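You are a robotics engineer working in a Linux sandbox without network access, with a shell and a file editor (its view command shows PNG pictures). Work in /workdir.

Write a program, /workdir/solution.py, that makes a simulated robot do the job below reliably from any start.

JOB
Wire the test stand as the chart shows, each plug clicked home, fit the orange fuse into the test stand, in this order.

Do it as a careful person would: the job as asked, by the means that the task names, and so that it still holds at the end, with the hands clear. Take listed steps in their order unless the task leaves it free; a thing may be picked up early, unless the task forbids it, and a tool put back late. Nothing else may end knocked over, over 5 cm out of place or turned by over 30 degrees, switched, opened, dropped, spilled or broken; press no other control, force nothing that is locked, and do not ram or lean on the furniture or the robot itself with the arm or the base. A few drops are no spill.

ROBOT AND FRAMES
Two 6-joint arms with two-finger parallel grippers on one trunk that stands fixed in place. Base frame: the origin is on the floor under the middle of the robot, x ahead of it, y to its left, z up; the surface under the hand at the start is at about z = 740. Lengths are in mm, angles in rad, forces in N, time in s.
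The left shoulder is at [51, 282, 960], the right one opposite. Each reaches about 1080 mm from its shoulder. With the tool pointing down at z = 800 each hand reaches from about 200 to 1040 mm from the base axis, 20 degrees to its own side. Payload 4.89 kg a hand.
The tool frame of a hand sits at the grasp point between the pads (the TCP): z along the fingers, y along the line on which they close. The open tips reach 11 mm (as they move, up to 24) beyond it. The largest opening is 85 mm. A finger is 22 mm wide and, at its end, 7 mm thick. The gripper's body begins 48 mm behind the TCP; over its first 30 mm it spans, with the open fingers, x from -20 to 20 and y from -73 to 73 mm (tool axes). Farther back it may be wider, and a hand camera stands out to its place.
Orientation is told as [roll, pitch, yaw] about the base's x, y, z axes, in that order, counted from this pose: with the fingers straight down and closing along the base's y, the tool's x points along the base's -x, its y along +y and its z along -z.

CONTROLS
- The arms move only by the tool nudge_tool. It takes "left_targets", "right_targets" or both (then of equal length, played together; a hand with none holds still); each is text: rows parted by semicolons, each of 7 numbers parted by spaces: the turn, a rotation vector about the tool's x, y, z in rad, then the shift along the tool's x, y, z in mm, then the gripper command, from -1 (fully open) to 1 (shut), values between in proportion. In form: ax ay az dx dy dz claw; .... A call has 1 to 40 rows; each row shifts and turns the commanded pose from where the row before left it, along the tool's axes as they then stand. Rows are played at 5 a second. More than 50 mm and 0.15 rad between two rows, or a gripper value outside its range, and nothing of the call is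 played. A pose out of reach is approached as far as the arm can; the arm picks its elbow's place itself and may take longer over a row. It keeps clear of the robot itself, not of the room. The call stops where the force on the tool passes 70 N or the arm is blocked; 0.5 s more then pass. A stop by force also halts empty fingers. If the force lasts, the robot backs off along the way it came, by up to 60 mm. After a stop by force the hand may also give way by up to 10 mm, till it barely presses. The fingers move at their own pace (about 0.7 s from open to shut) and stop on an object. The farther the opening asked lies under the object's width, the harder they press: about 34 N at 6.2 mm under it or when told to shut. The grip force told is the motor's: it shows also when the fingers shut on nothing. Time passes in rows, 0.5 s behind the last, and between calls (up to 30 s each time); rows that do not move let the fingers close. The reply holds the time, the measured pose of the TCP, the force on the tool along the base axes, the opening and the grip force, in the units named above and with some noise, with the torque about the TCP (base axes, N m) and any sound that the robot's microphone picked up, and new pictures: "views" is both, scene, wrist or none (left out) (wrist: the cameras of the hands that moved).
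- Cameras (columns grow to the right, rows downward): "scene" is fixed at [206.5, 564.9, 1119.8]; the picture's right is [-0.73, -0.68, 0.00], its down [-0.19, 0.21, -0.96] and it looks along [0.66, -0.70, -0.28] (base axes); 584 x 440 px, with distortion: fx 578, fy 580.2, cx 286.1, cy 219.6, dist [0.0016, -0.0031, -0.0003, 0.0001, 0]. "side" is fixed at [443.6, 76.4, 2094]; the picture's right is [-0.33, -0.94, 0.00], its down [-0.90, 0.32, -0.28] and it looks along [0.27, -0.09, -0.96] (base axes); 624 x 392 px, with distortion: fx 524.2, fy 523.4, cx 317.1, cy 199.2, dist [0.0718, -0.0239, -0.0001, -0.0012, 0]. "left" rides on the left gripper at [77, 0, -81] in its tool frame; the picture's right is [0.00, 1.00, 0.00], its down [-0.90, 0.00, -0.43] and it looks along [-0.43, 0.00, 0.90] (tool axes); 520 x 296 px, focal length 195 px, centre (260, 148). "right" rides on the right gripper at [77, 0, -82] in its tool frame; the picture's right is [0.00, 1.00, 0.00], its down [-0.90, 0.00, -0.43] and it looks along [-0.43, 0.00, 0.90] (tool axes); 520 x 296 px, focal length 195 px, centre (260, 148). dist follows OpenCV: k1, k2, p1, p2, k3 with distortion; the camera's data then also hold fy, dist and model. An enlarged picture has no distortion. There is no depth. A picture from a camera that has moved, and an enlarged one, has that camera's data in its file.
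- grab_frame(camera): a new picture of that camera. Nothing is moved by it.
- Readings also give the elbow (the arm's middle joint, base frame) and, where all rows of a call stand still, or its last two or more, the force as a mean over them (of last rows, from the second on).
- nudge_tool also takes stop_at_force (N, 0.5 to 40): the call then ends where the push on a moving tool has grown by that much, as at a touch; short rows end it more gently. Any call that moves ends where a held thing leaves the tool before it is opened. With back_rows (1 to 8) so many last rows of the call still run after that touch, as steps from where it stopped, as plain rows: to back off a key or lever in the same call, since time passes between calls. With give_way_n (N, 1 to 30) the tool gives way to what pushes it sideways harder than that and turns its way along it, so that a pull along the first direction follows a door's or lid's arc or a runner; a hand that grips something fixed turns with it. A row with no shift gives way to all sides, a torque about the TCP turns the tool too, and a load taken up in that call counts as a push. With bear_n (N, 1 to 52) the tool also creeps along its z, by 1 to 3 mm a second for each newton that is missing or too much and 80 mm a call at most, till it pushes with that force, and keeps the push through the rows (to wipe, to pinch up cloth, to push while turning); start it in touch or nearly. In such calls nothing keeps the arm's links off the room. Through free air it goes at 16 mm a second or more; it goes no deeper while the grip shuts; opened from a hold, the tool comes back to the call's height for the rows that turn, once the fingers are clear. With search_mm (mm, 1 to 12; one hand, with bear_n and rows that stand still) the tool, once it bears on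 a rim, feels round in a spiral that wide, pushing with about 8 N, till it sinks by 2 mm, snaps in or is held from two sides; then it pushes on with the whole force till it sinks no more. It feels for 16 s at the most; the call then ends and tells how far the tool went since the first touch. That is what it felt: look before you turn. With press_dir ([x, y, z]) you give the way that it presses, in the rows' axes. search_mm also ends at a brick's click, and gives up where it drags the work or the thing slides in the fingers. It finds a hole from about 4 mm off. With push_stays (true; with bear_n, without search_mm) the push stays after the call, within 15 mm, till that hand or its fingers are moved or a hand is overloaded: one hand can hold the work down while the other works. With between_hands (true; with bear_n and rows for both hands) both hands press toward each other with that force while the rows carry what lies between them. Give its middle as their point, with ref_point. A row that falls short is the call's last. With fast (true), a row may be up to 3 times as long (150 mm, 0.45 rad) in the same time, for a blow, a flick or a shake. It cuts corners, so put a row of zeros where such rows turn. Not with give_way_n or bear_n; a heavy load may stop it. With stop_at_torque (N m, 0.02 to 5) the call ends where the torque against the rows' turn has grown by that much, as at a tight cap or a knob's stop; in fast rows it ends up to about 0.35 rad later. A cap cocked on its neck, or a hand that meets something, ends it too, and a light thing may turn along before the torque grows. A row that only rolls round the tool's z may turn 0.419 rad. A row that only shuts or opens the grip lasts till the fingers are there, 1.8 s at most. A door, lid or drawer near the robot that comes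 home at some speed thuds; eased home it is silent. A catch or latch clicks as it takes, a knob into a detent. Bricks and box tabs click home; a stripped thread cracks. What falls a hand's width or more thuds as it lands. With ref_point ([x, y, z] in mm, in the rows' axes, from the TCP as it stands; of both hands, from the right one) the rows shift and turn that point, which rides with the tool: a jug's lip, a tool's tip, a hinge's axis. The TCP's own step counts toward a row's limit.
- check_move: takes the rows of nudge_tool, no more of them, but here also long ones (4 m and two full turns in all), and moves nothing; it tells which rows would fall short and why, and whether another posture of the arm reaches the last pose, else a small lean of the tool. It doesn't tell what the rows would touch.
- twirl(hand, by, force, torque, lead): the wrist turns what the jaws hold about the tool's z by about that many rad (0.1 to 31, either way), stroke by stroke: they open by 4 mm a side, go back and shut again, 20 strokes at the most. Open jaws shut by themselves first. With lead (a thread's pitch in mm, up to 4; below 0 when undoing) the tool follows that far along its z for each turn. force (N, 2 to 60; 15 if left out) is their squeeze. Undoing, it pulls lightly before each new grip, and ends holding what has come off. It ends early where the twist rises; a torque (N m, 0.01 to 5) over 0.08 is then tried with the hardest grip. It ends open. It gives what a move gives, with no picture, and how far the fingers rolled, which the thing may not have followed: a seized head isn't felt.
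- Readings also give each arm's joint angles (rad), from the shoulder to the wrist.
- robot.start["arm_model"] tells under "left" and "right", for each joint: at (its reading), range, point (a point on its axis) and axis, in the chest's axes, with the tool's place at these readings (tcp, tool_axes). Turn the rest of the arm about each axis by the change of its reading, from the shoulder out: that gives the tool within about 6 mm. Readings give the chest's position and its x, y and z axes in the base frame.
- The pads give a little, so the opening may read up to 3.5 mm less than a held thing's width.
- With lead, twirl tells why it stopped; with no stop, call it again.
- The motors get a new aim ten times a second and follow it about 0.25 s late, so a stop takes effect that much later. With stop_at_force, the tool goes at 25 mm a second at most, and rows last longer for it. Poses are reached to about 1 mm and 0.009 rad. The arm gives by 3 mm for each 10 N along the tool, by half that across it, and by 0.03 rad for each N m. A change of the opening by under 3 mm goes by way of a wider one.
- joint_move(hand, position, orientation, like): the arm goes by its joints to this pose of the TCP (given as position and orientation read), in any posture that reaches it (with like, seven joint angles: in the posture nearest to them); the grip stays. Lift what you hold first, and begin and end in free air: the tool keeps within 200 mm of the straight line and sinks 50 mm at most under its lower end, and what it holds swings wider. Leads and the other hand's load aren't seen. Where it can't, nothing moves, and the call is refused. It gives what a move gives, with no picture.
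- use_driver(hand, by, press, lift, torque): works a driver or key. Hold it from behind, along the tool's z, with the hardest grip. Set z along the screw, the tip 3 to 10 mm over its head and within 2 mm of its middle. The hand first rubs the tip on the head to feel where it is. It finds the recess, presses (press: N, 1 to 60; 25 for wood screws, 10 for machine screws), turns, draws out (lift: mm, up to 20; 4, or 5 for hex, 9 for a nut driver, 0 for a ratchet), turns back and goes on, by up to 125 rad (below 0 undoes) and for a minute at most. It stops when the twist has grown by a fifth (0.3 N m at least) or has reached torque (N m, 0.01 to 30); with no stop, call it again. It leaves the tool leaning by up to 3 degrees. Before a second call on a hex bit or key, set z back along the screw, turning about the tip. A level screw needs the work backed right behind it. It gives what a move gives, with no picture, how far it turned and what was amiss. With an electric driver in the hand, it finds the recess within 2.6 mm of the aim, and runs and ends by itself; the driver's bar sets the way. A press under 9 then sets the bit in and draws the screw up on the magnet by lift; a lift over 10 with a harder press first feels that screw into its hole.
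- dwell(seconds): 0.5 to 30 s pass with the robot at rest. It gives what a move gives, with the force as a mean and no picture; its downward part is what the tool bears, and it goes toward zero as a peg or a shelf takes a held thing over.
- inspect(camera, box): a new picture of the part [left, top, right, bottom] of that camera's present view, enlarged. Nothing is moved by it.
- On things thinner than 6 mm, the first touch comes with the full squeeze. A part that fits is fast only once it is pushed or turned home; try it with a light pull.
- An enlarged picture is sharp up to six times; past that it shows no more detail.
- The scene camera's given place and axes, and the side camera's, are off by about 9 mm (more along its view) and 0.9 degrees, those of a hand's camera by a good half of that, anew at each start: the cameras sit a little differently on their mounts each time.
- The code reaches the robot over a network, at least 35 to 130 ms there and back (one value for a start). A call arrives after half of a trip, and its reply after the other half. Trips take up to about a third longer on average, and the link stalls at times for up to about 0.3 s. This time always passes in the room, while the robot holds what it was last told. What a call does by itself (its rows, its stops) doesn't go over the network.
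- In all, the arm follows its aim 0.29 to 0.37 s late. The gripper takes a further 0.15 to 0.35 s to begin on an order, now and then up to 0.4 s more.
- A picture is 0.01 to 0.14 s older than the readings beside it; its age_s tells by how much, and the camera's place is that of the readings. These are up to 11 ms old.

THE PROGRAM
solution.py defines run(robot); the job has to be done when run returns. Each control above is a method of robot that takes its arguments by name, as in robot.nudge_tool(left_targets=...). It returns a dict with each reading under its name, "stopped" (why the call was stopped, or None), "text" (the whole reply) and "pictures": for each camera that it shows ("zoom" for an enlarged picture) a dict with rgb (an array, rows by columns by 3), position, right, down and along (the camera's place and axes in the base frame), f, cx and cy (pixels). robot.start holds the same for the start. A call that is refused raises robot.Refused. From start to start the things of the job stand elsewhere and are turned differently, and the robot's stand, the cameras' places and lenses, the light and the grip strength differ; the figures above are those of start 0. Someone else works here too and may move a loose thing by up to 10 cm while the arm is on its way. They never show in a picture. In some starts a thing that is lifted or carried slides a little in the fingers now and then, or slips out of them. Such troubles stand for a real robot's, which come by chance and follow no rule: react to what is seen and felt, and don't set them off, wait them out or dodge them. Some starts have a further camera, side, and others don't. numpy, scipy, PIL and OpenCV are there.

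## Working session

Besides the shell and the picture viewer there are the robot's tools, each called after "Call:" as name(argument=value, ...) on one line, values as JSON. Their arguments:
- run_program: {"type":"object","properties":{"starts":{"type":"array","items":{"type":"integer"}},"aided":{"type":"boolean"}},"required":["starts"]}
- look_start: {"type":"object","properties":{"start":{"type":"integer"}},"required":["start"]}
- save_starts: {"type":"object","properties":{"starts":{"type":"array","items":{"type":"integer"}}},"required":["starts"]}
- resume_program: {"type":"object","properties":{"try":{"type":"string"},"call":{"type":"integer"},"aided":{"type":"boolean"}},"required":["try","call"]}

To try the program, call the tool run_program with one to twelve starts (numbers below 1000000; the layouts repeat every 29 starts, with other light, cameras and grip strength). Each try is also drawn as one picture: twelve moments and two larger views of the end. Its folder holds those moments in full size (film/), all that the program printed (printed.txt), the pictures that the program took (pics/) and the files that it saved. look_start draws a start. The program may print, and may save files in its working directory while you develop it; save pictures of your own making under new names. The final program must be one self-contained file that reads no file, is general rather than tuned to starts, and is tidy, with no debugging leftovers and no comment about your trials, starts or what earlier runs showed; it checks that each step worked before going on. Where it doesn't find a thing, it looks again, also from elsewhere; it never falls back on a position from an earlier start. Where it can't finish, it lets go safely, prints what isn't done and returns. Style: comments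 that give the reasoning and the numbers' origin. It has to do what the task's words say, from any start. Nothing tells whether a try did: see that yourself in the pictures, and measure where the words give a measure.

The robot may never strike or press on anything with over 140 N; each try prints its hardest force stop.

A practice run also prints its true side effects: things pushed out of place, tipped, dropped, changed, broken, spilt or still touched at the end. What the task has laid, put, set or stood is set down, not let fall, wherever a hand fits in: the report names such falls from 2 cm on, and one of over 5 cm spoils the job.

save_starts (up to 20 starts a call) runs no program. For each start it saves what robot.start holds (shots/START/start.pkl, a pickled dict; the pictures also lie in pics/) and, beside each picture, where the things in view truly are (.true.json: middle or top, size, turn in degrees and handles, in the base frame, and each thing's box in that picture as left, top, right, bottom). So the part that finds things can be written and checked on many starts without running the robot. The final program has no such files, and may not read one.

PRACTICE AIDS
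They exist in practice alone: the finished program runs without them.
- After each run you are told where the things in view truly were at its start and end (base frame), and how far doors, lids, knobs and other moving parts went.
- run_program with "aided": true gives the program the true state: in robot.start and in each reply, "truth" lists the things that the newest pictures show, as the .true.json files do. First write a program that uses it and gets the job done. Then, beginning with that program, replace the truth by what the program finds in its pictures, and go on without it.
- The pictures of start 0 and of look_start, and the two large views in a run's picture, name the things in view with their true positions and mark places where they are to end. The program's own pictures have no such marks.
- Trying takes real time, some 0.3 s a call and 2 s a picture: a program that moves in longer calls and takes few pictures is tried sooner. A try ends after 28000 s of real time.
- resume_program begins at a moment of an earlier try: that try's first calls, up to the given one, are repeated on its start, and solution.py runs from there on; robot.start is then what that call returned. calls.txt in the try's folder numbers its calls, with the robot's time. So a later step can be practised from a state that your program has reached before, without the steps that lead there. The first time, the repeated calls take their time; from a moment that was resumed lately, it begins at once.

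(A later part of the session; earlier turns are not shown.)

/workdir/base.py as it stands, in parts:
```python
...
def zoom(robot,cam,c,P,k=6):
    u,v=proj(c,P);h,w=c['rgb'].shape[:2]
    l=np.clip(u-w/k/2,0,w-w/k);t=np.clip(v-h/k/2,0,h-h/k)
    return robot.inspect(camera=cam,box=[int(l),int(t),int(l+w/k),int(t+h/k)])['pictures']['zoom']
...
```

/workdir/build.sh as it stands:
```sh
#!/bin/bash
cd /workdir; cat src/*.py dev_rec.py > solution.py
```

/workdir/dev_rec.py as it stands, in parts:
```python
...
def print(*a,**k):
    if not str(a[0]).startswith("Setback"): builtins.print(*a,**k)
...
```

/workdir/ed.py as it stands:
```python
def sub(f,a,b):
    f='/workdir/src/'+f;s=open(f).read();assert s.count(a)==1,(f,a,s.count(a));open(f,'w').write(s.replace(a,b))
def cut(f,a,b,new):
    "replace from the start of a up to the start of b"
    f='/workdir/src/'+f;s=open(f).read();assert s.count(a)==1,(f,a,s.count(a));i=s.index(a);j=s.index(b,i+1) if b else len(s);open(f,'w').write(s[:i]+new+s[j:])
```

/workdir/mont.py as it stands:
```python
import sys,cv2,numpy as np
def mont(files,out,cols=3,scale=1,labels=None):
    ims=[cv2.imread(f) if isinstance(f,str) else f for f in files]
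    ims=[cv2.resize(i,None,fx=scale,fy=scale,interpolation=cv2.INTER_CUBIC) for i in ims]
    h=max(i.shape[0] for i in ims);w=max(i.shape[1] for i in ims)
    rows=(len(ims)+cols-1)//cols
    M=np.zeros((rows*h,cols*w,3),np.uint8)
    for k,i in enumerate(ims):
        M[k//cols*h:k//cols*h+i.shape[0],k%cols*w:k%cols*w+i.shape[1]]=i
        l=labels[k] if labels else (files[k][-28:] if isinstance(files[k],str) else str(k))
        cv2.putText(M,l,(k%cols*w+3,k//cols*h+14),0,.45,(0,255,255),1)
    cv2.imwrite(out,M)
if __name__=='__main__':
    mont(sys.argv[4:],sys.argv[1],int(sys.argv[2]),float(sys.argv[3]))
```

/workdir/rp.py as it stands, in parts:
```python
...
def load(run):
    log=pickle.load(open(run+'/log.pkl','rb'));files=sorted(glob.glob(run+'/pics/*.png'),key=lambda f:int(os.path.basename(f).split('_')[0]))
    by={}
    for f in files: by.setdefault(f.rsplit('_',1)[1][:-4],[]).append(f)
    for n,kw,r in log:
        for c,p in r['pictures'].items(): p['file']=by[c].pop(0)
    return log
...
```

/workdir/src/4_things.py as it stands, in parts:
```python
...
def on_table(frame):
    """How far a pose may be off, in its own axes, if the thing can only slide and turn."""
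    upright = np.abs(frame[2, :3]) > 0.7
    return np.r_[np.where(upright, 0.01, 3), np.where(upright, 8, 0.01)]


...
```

View /workdir/v/m.png

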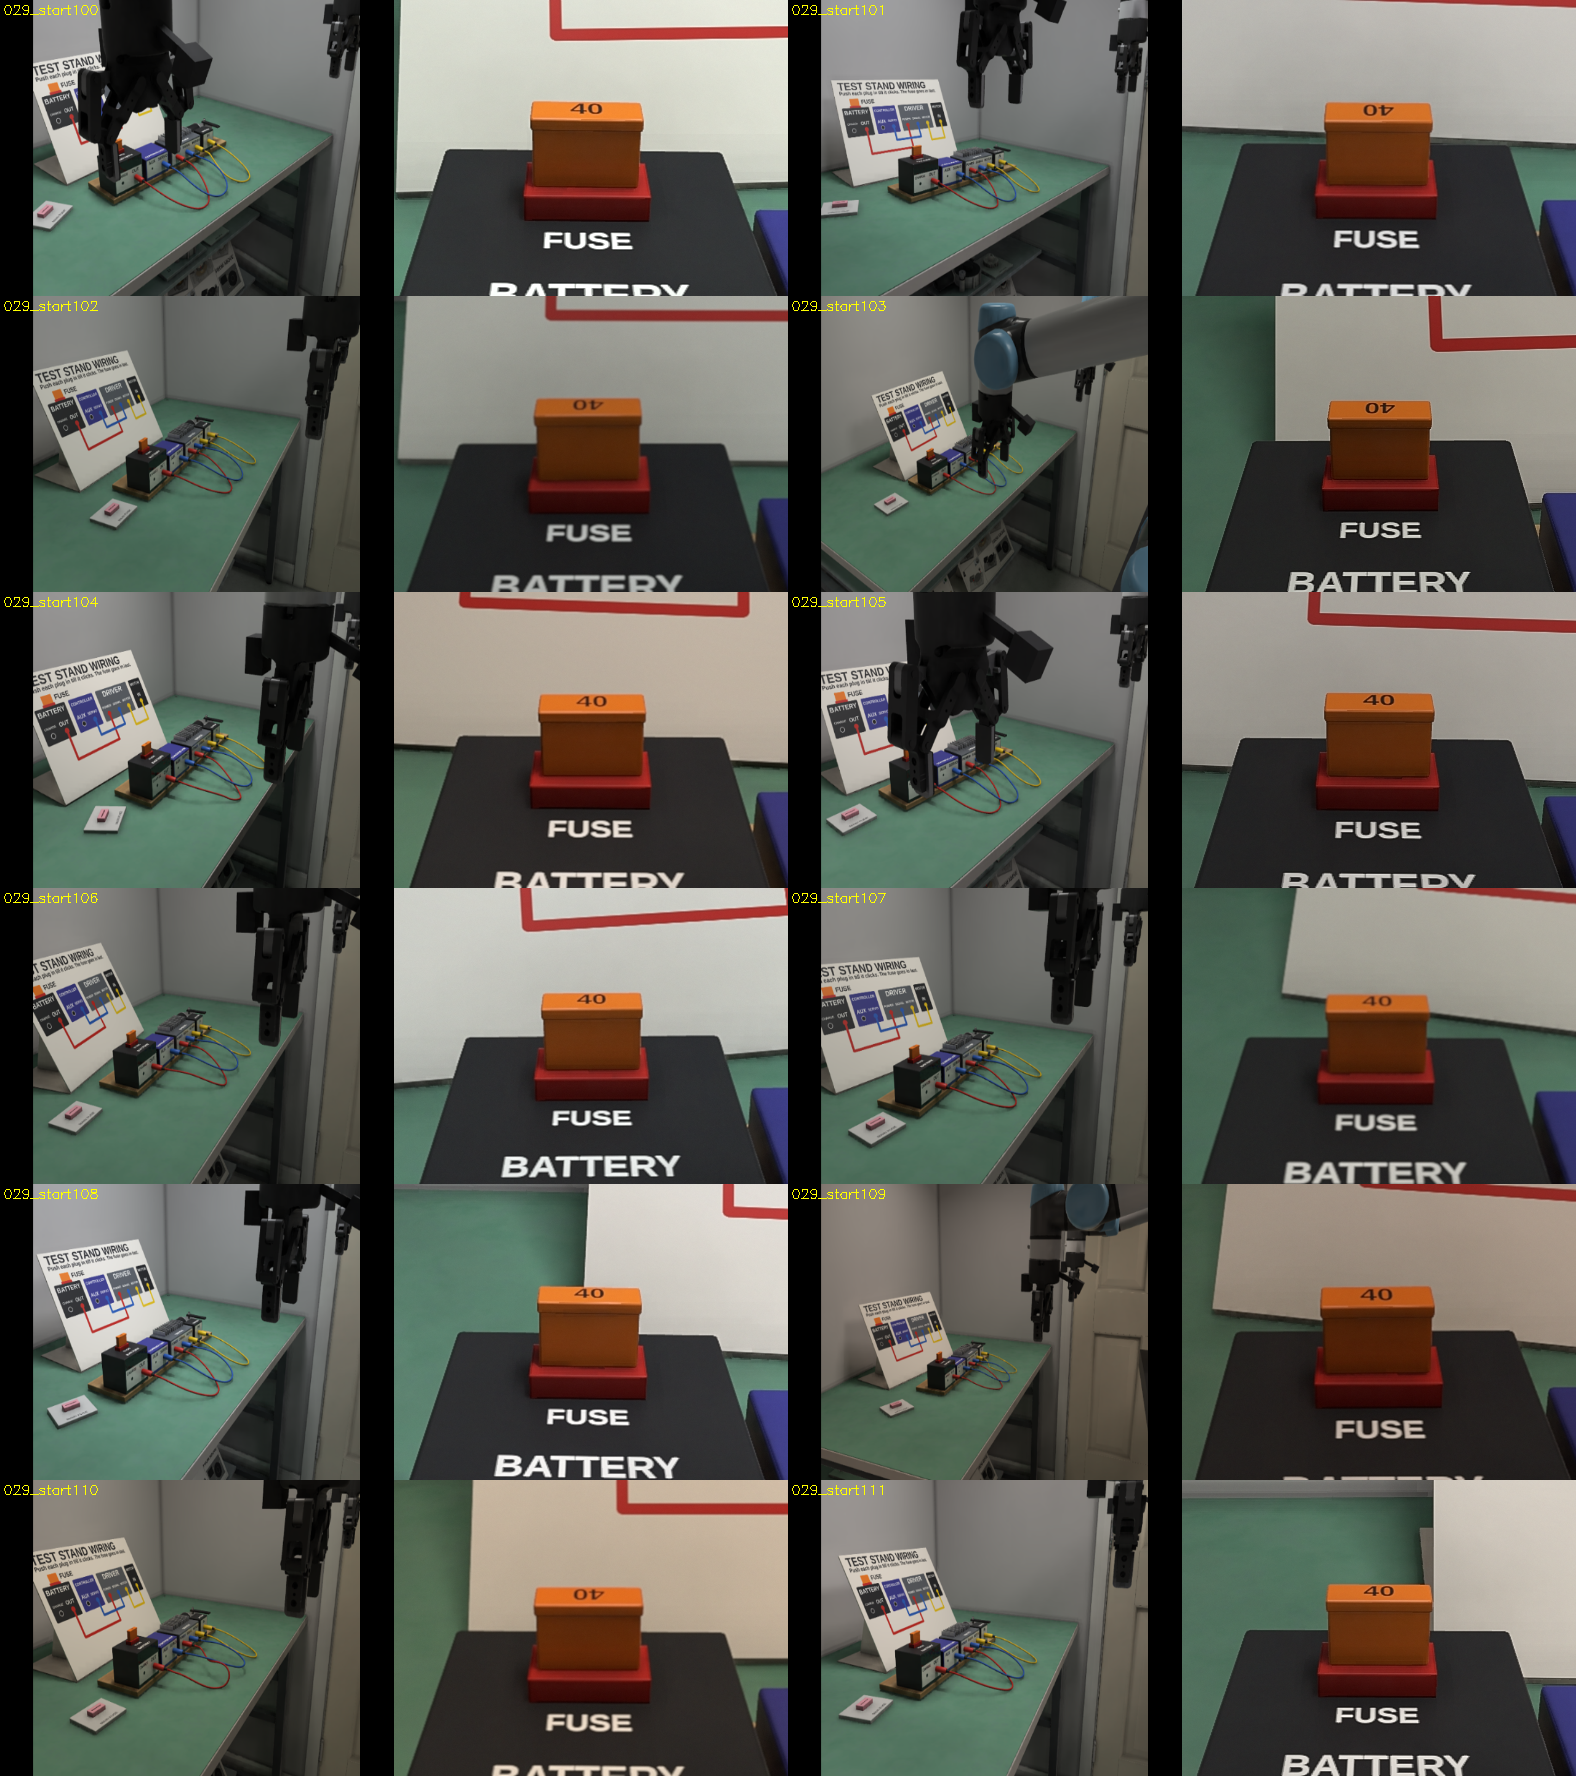

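```bash
cd /workdir; cat > zz.py <<'E'
import glob,sys,os,cv2,json
from mont import mont
run=sys.argv[1];a,b=int(sys.argv[2]),int(sys.argv[3])
lo,hi=(float(sys.argv[4]),float(sys.argv[5])) if len(sys.argv)>4 else (0,9)
fs=sorted(glob.glob(run+'/pics/*zoom.png'),key=lambda f:int(os.path.basename(f).split('_')[0]))
ims=[];lab=[]
for k,f in enumerate(fs):
    j=json.load(open(f[:-3]+'json'))
    z=j.get('f',j.get('fx',0))/195
    if a<=k<b and lo<=z<=hi: ims.append(cv2.imread(f));lab.append(f'{k} z{z:.1f}')
print(len(fs),len(ims));mont(ims,'v/m.png',5,0.62,lab)
E
python3 zz.py runs/029_start109 95 135; cp v/m.png v/m1.png; python3 zz.py runs/029_start110 13 53
```

```text
130 35
140 40
```

View /workdir/v/m1.png

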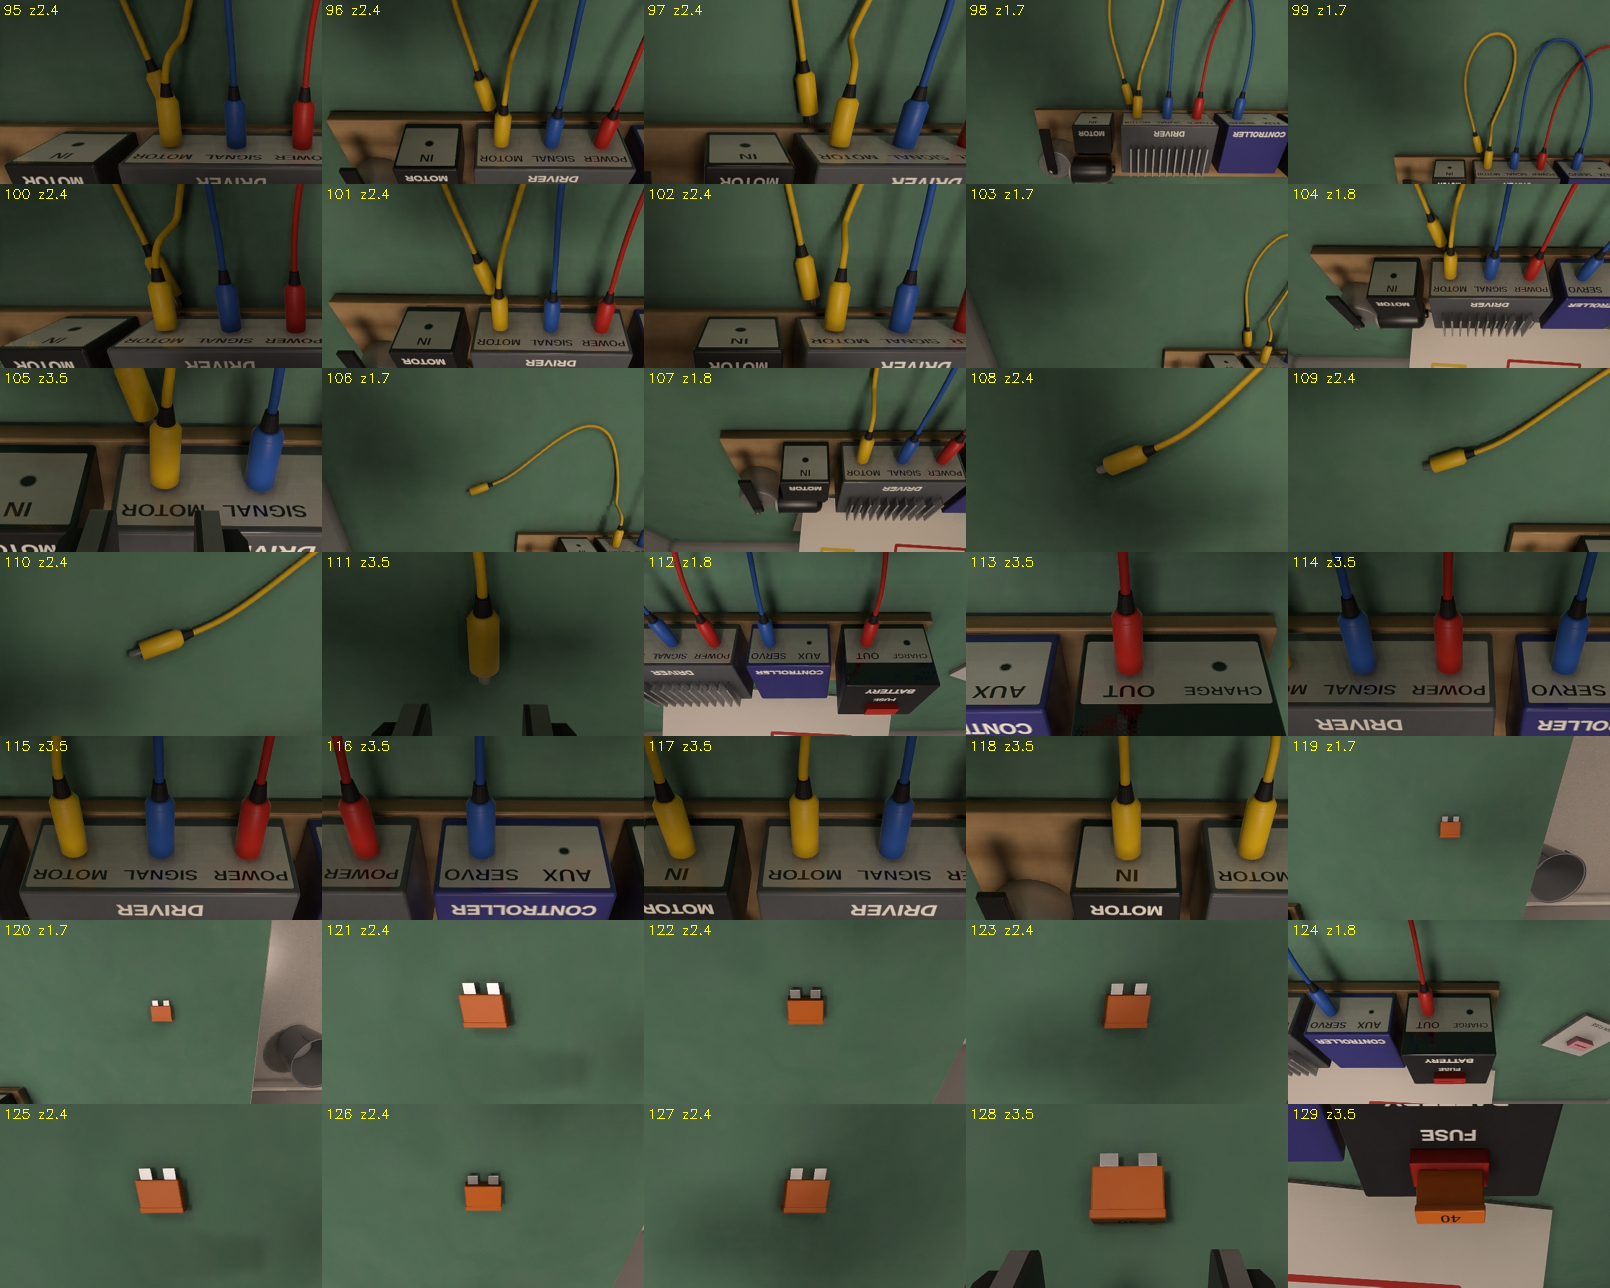

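View /workdir/v/m.png

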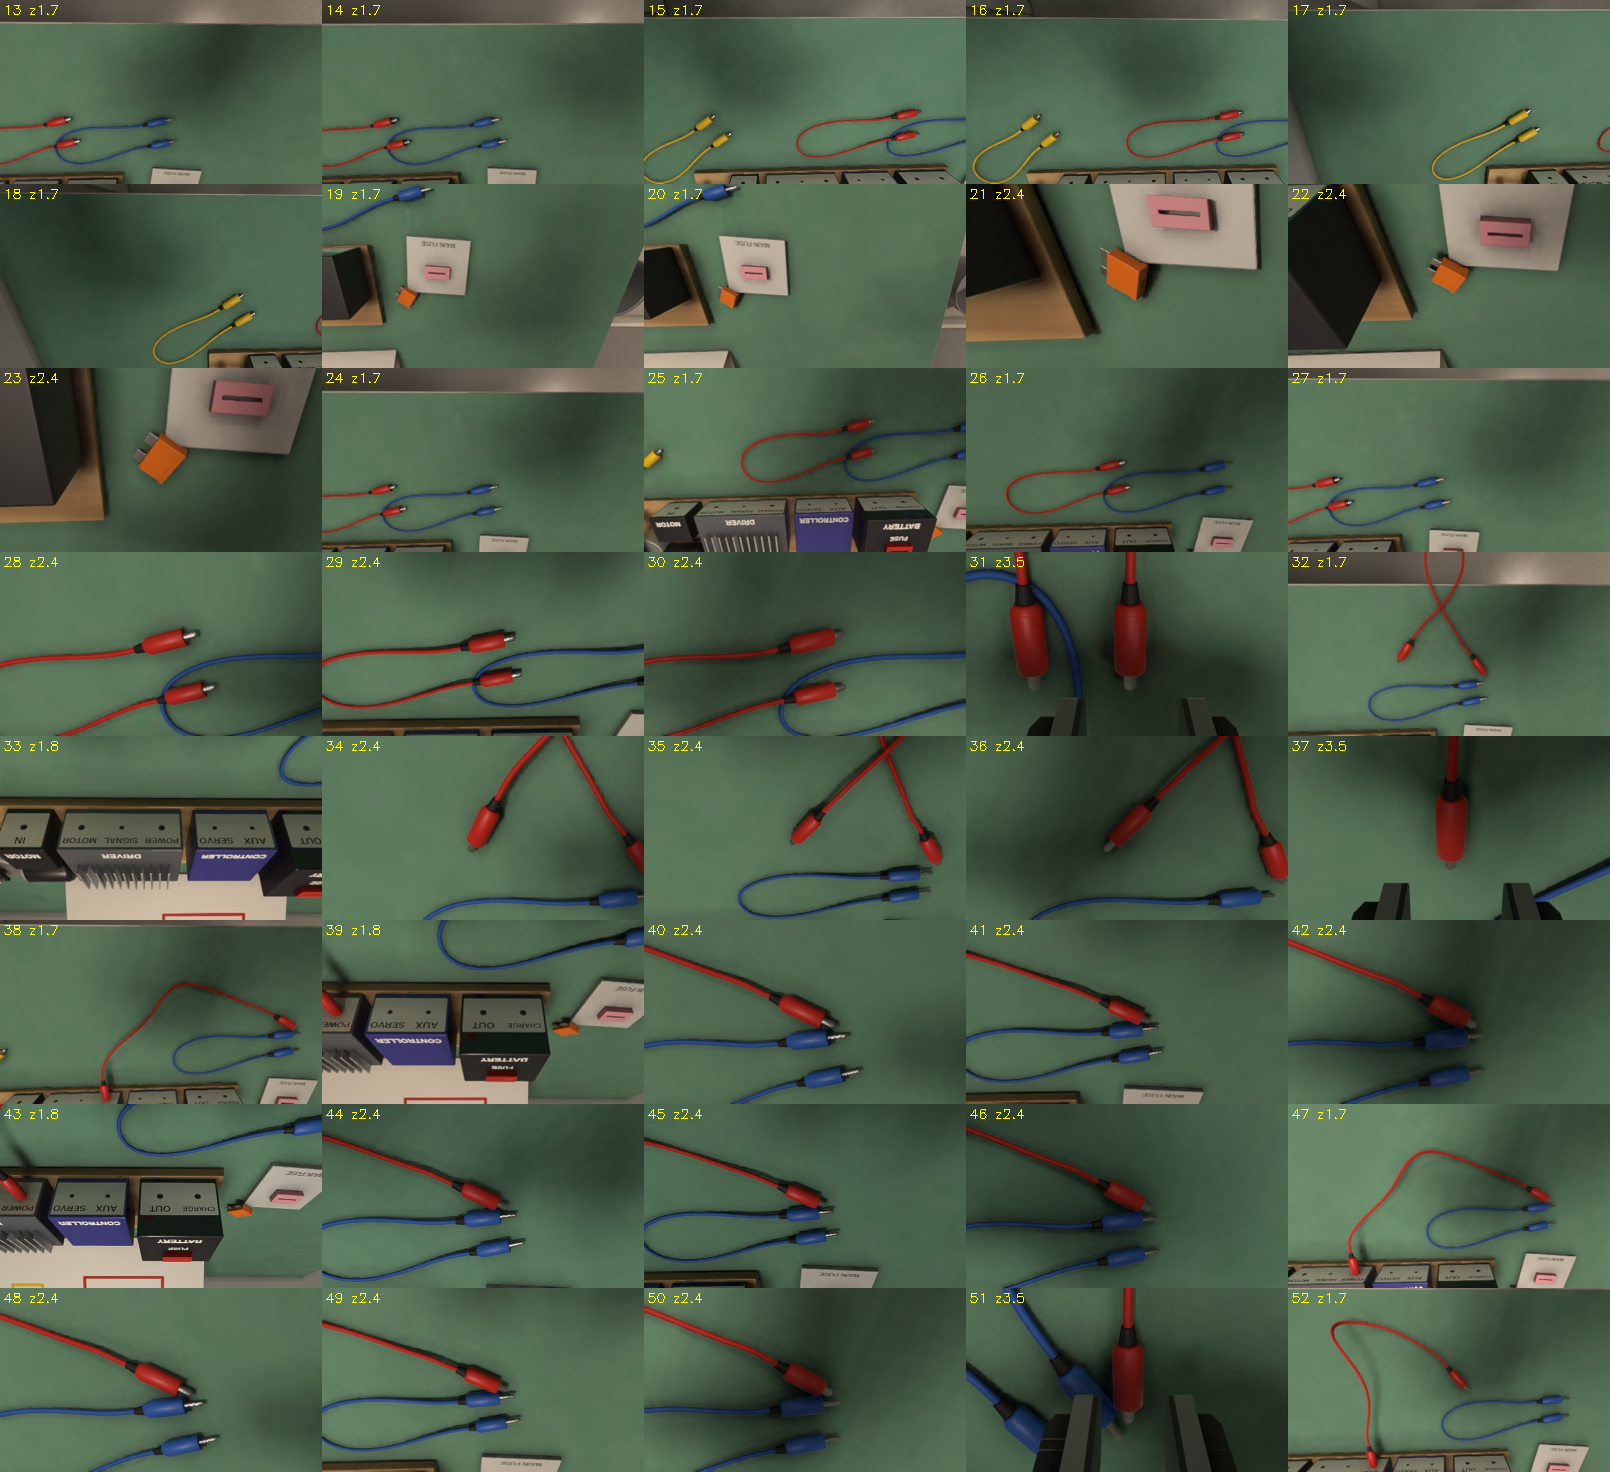

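```bash
cd /workdir; python3 zz.py runs/029_start110 95 140; cp v/m.png v/m1.png; python3 zz.py runs/029_start104 85 160 2.3 4; tail -125 runs/029_start104/calls.txt | grep -n -v inspect | awk '{printf "%s ", $2"/"$1}' | cut -c1-10
```

```text
140 45
129 32
627.5/1:30
```

View /workdir/v/m1.png

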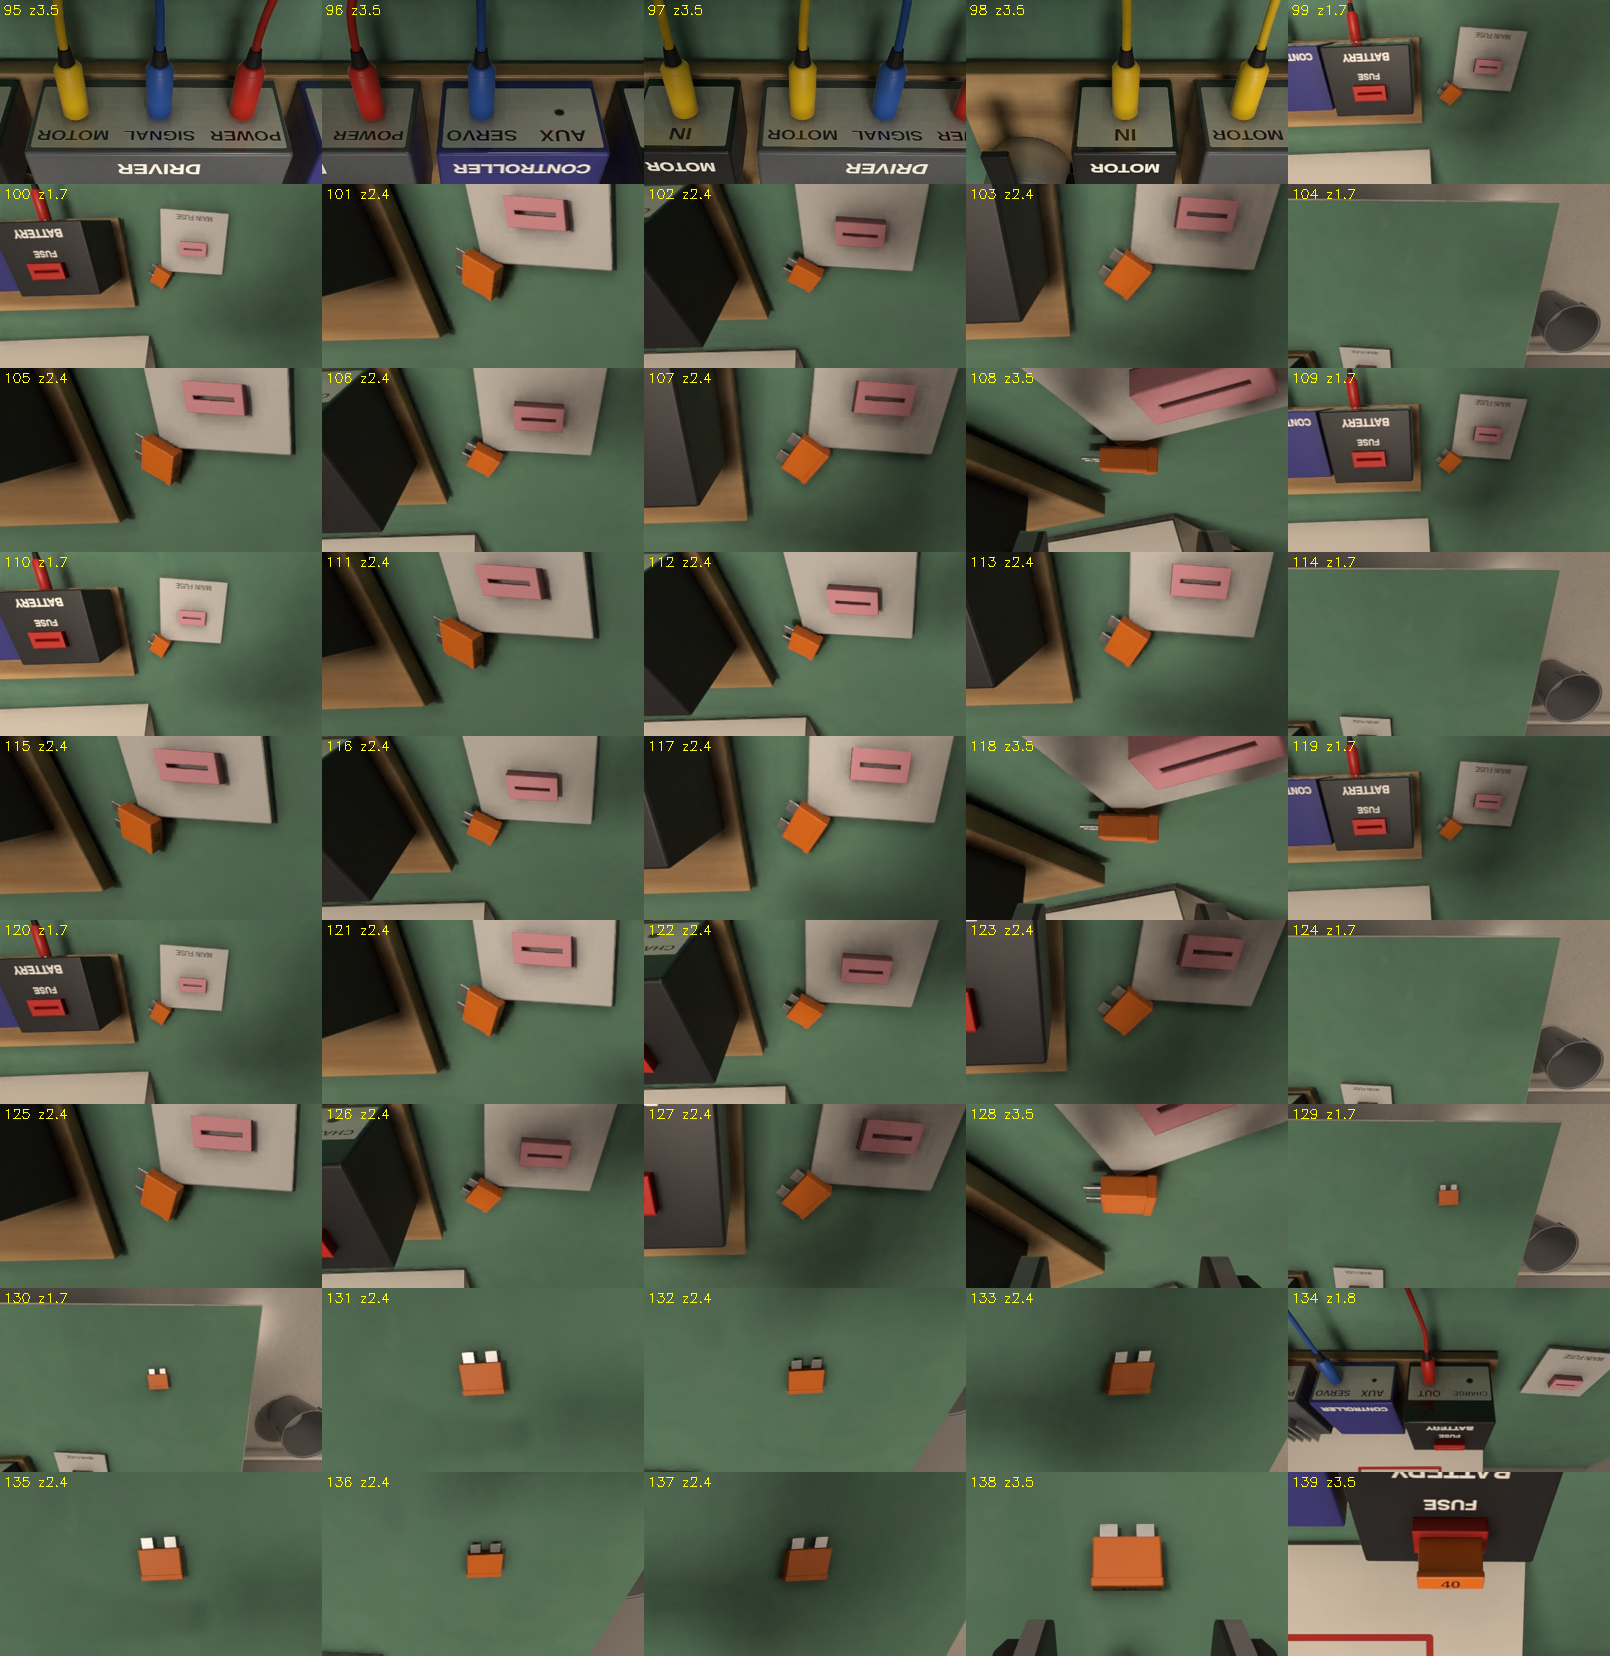

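View /workdir/v/m.png

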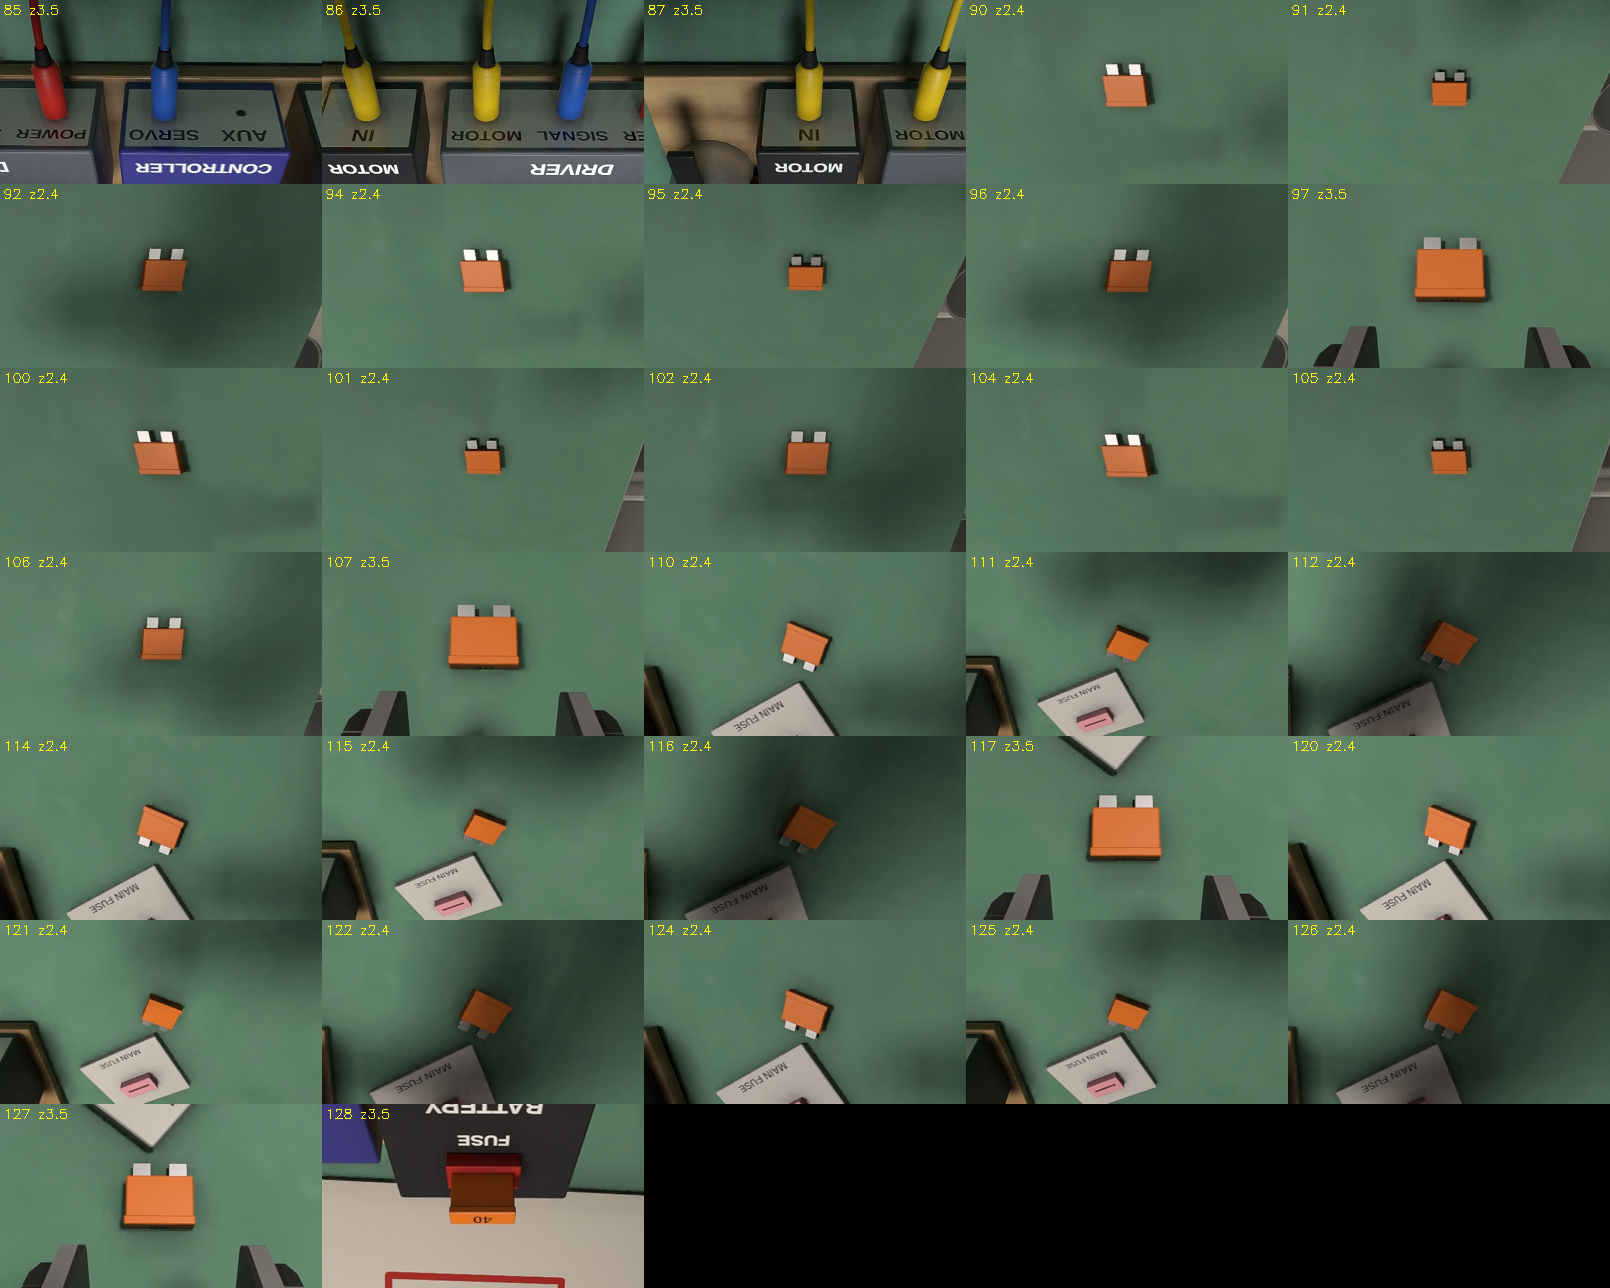

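```bash
cd /workdir; cp -r src old/src_029; cp solution.py old/final_029.py; python3 - <<'E'
from ed import *
sub('4_things.py','''    upright = np.abs(frame[2, :3]) > 0.7
    return np.r_[np.where(upright, 0.01, 3), np.where(upright, 8, 0.01)]
''','''    return np.r_[3 * np.hypot(*frame[:2, :3]), 8 * np.abs(frame[2, :3])] + 0.01
''')
E
./build.sh; python3 -m py_compile solution.py
```

```text
(no output)
```

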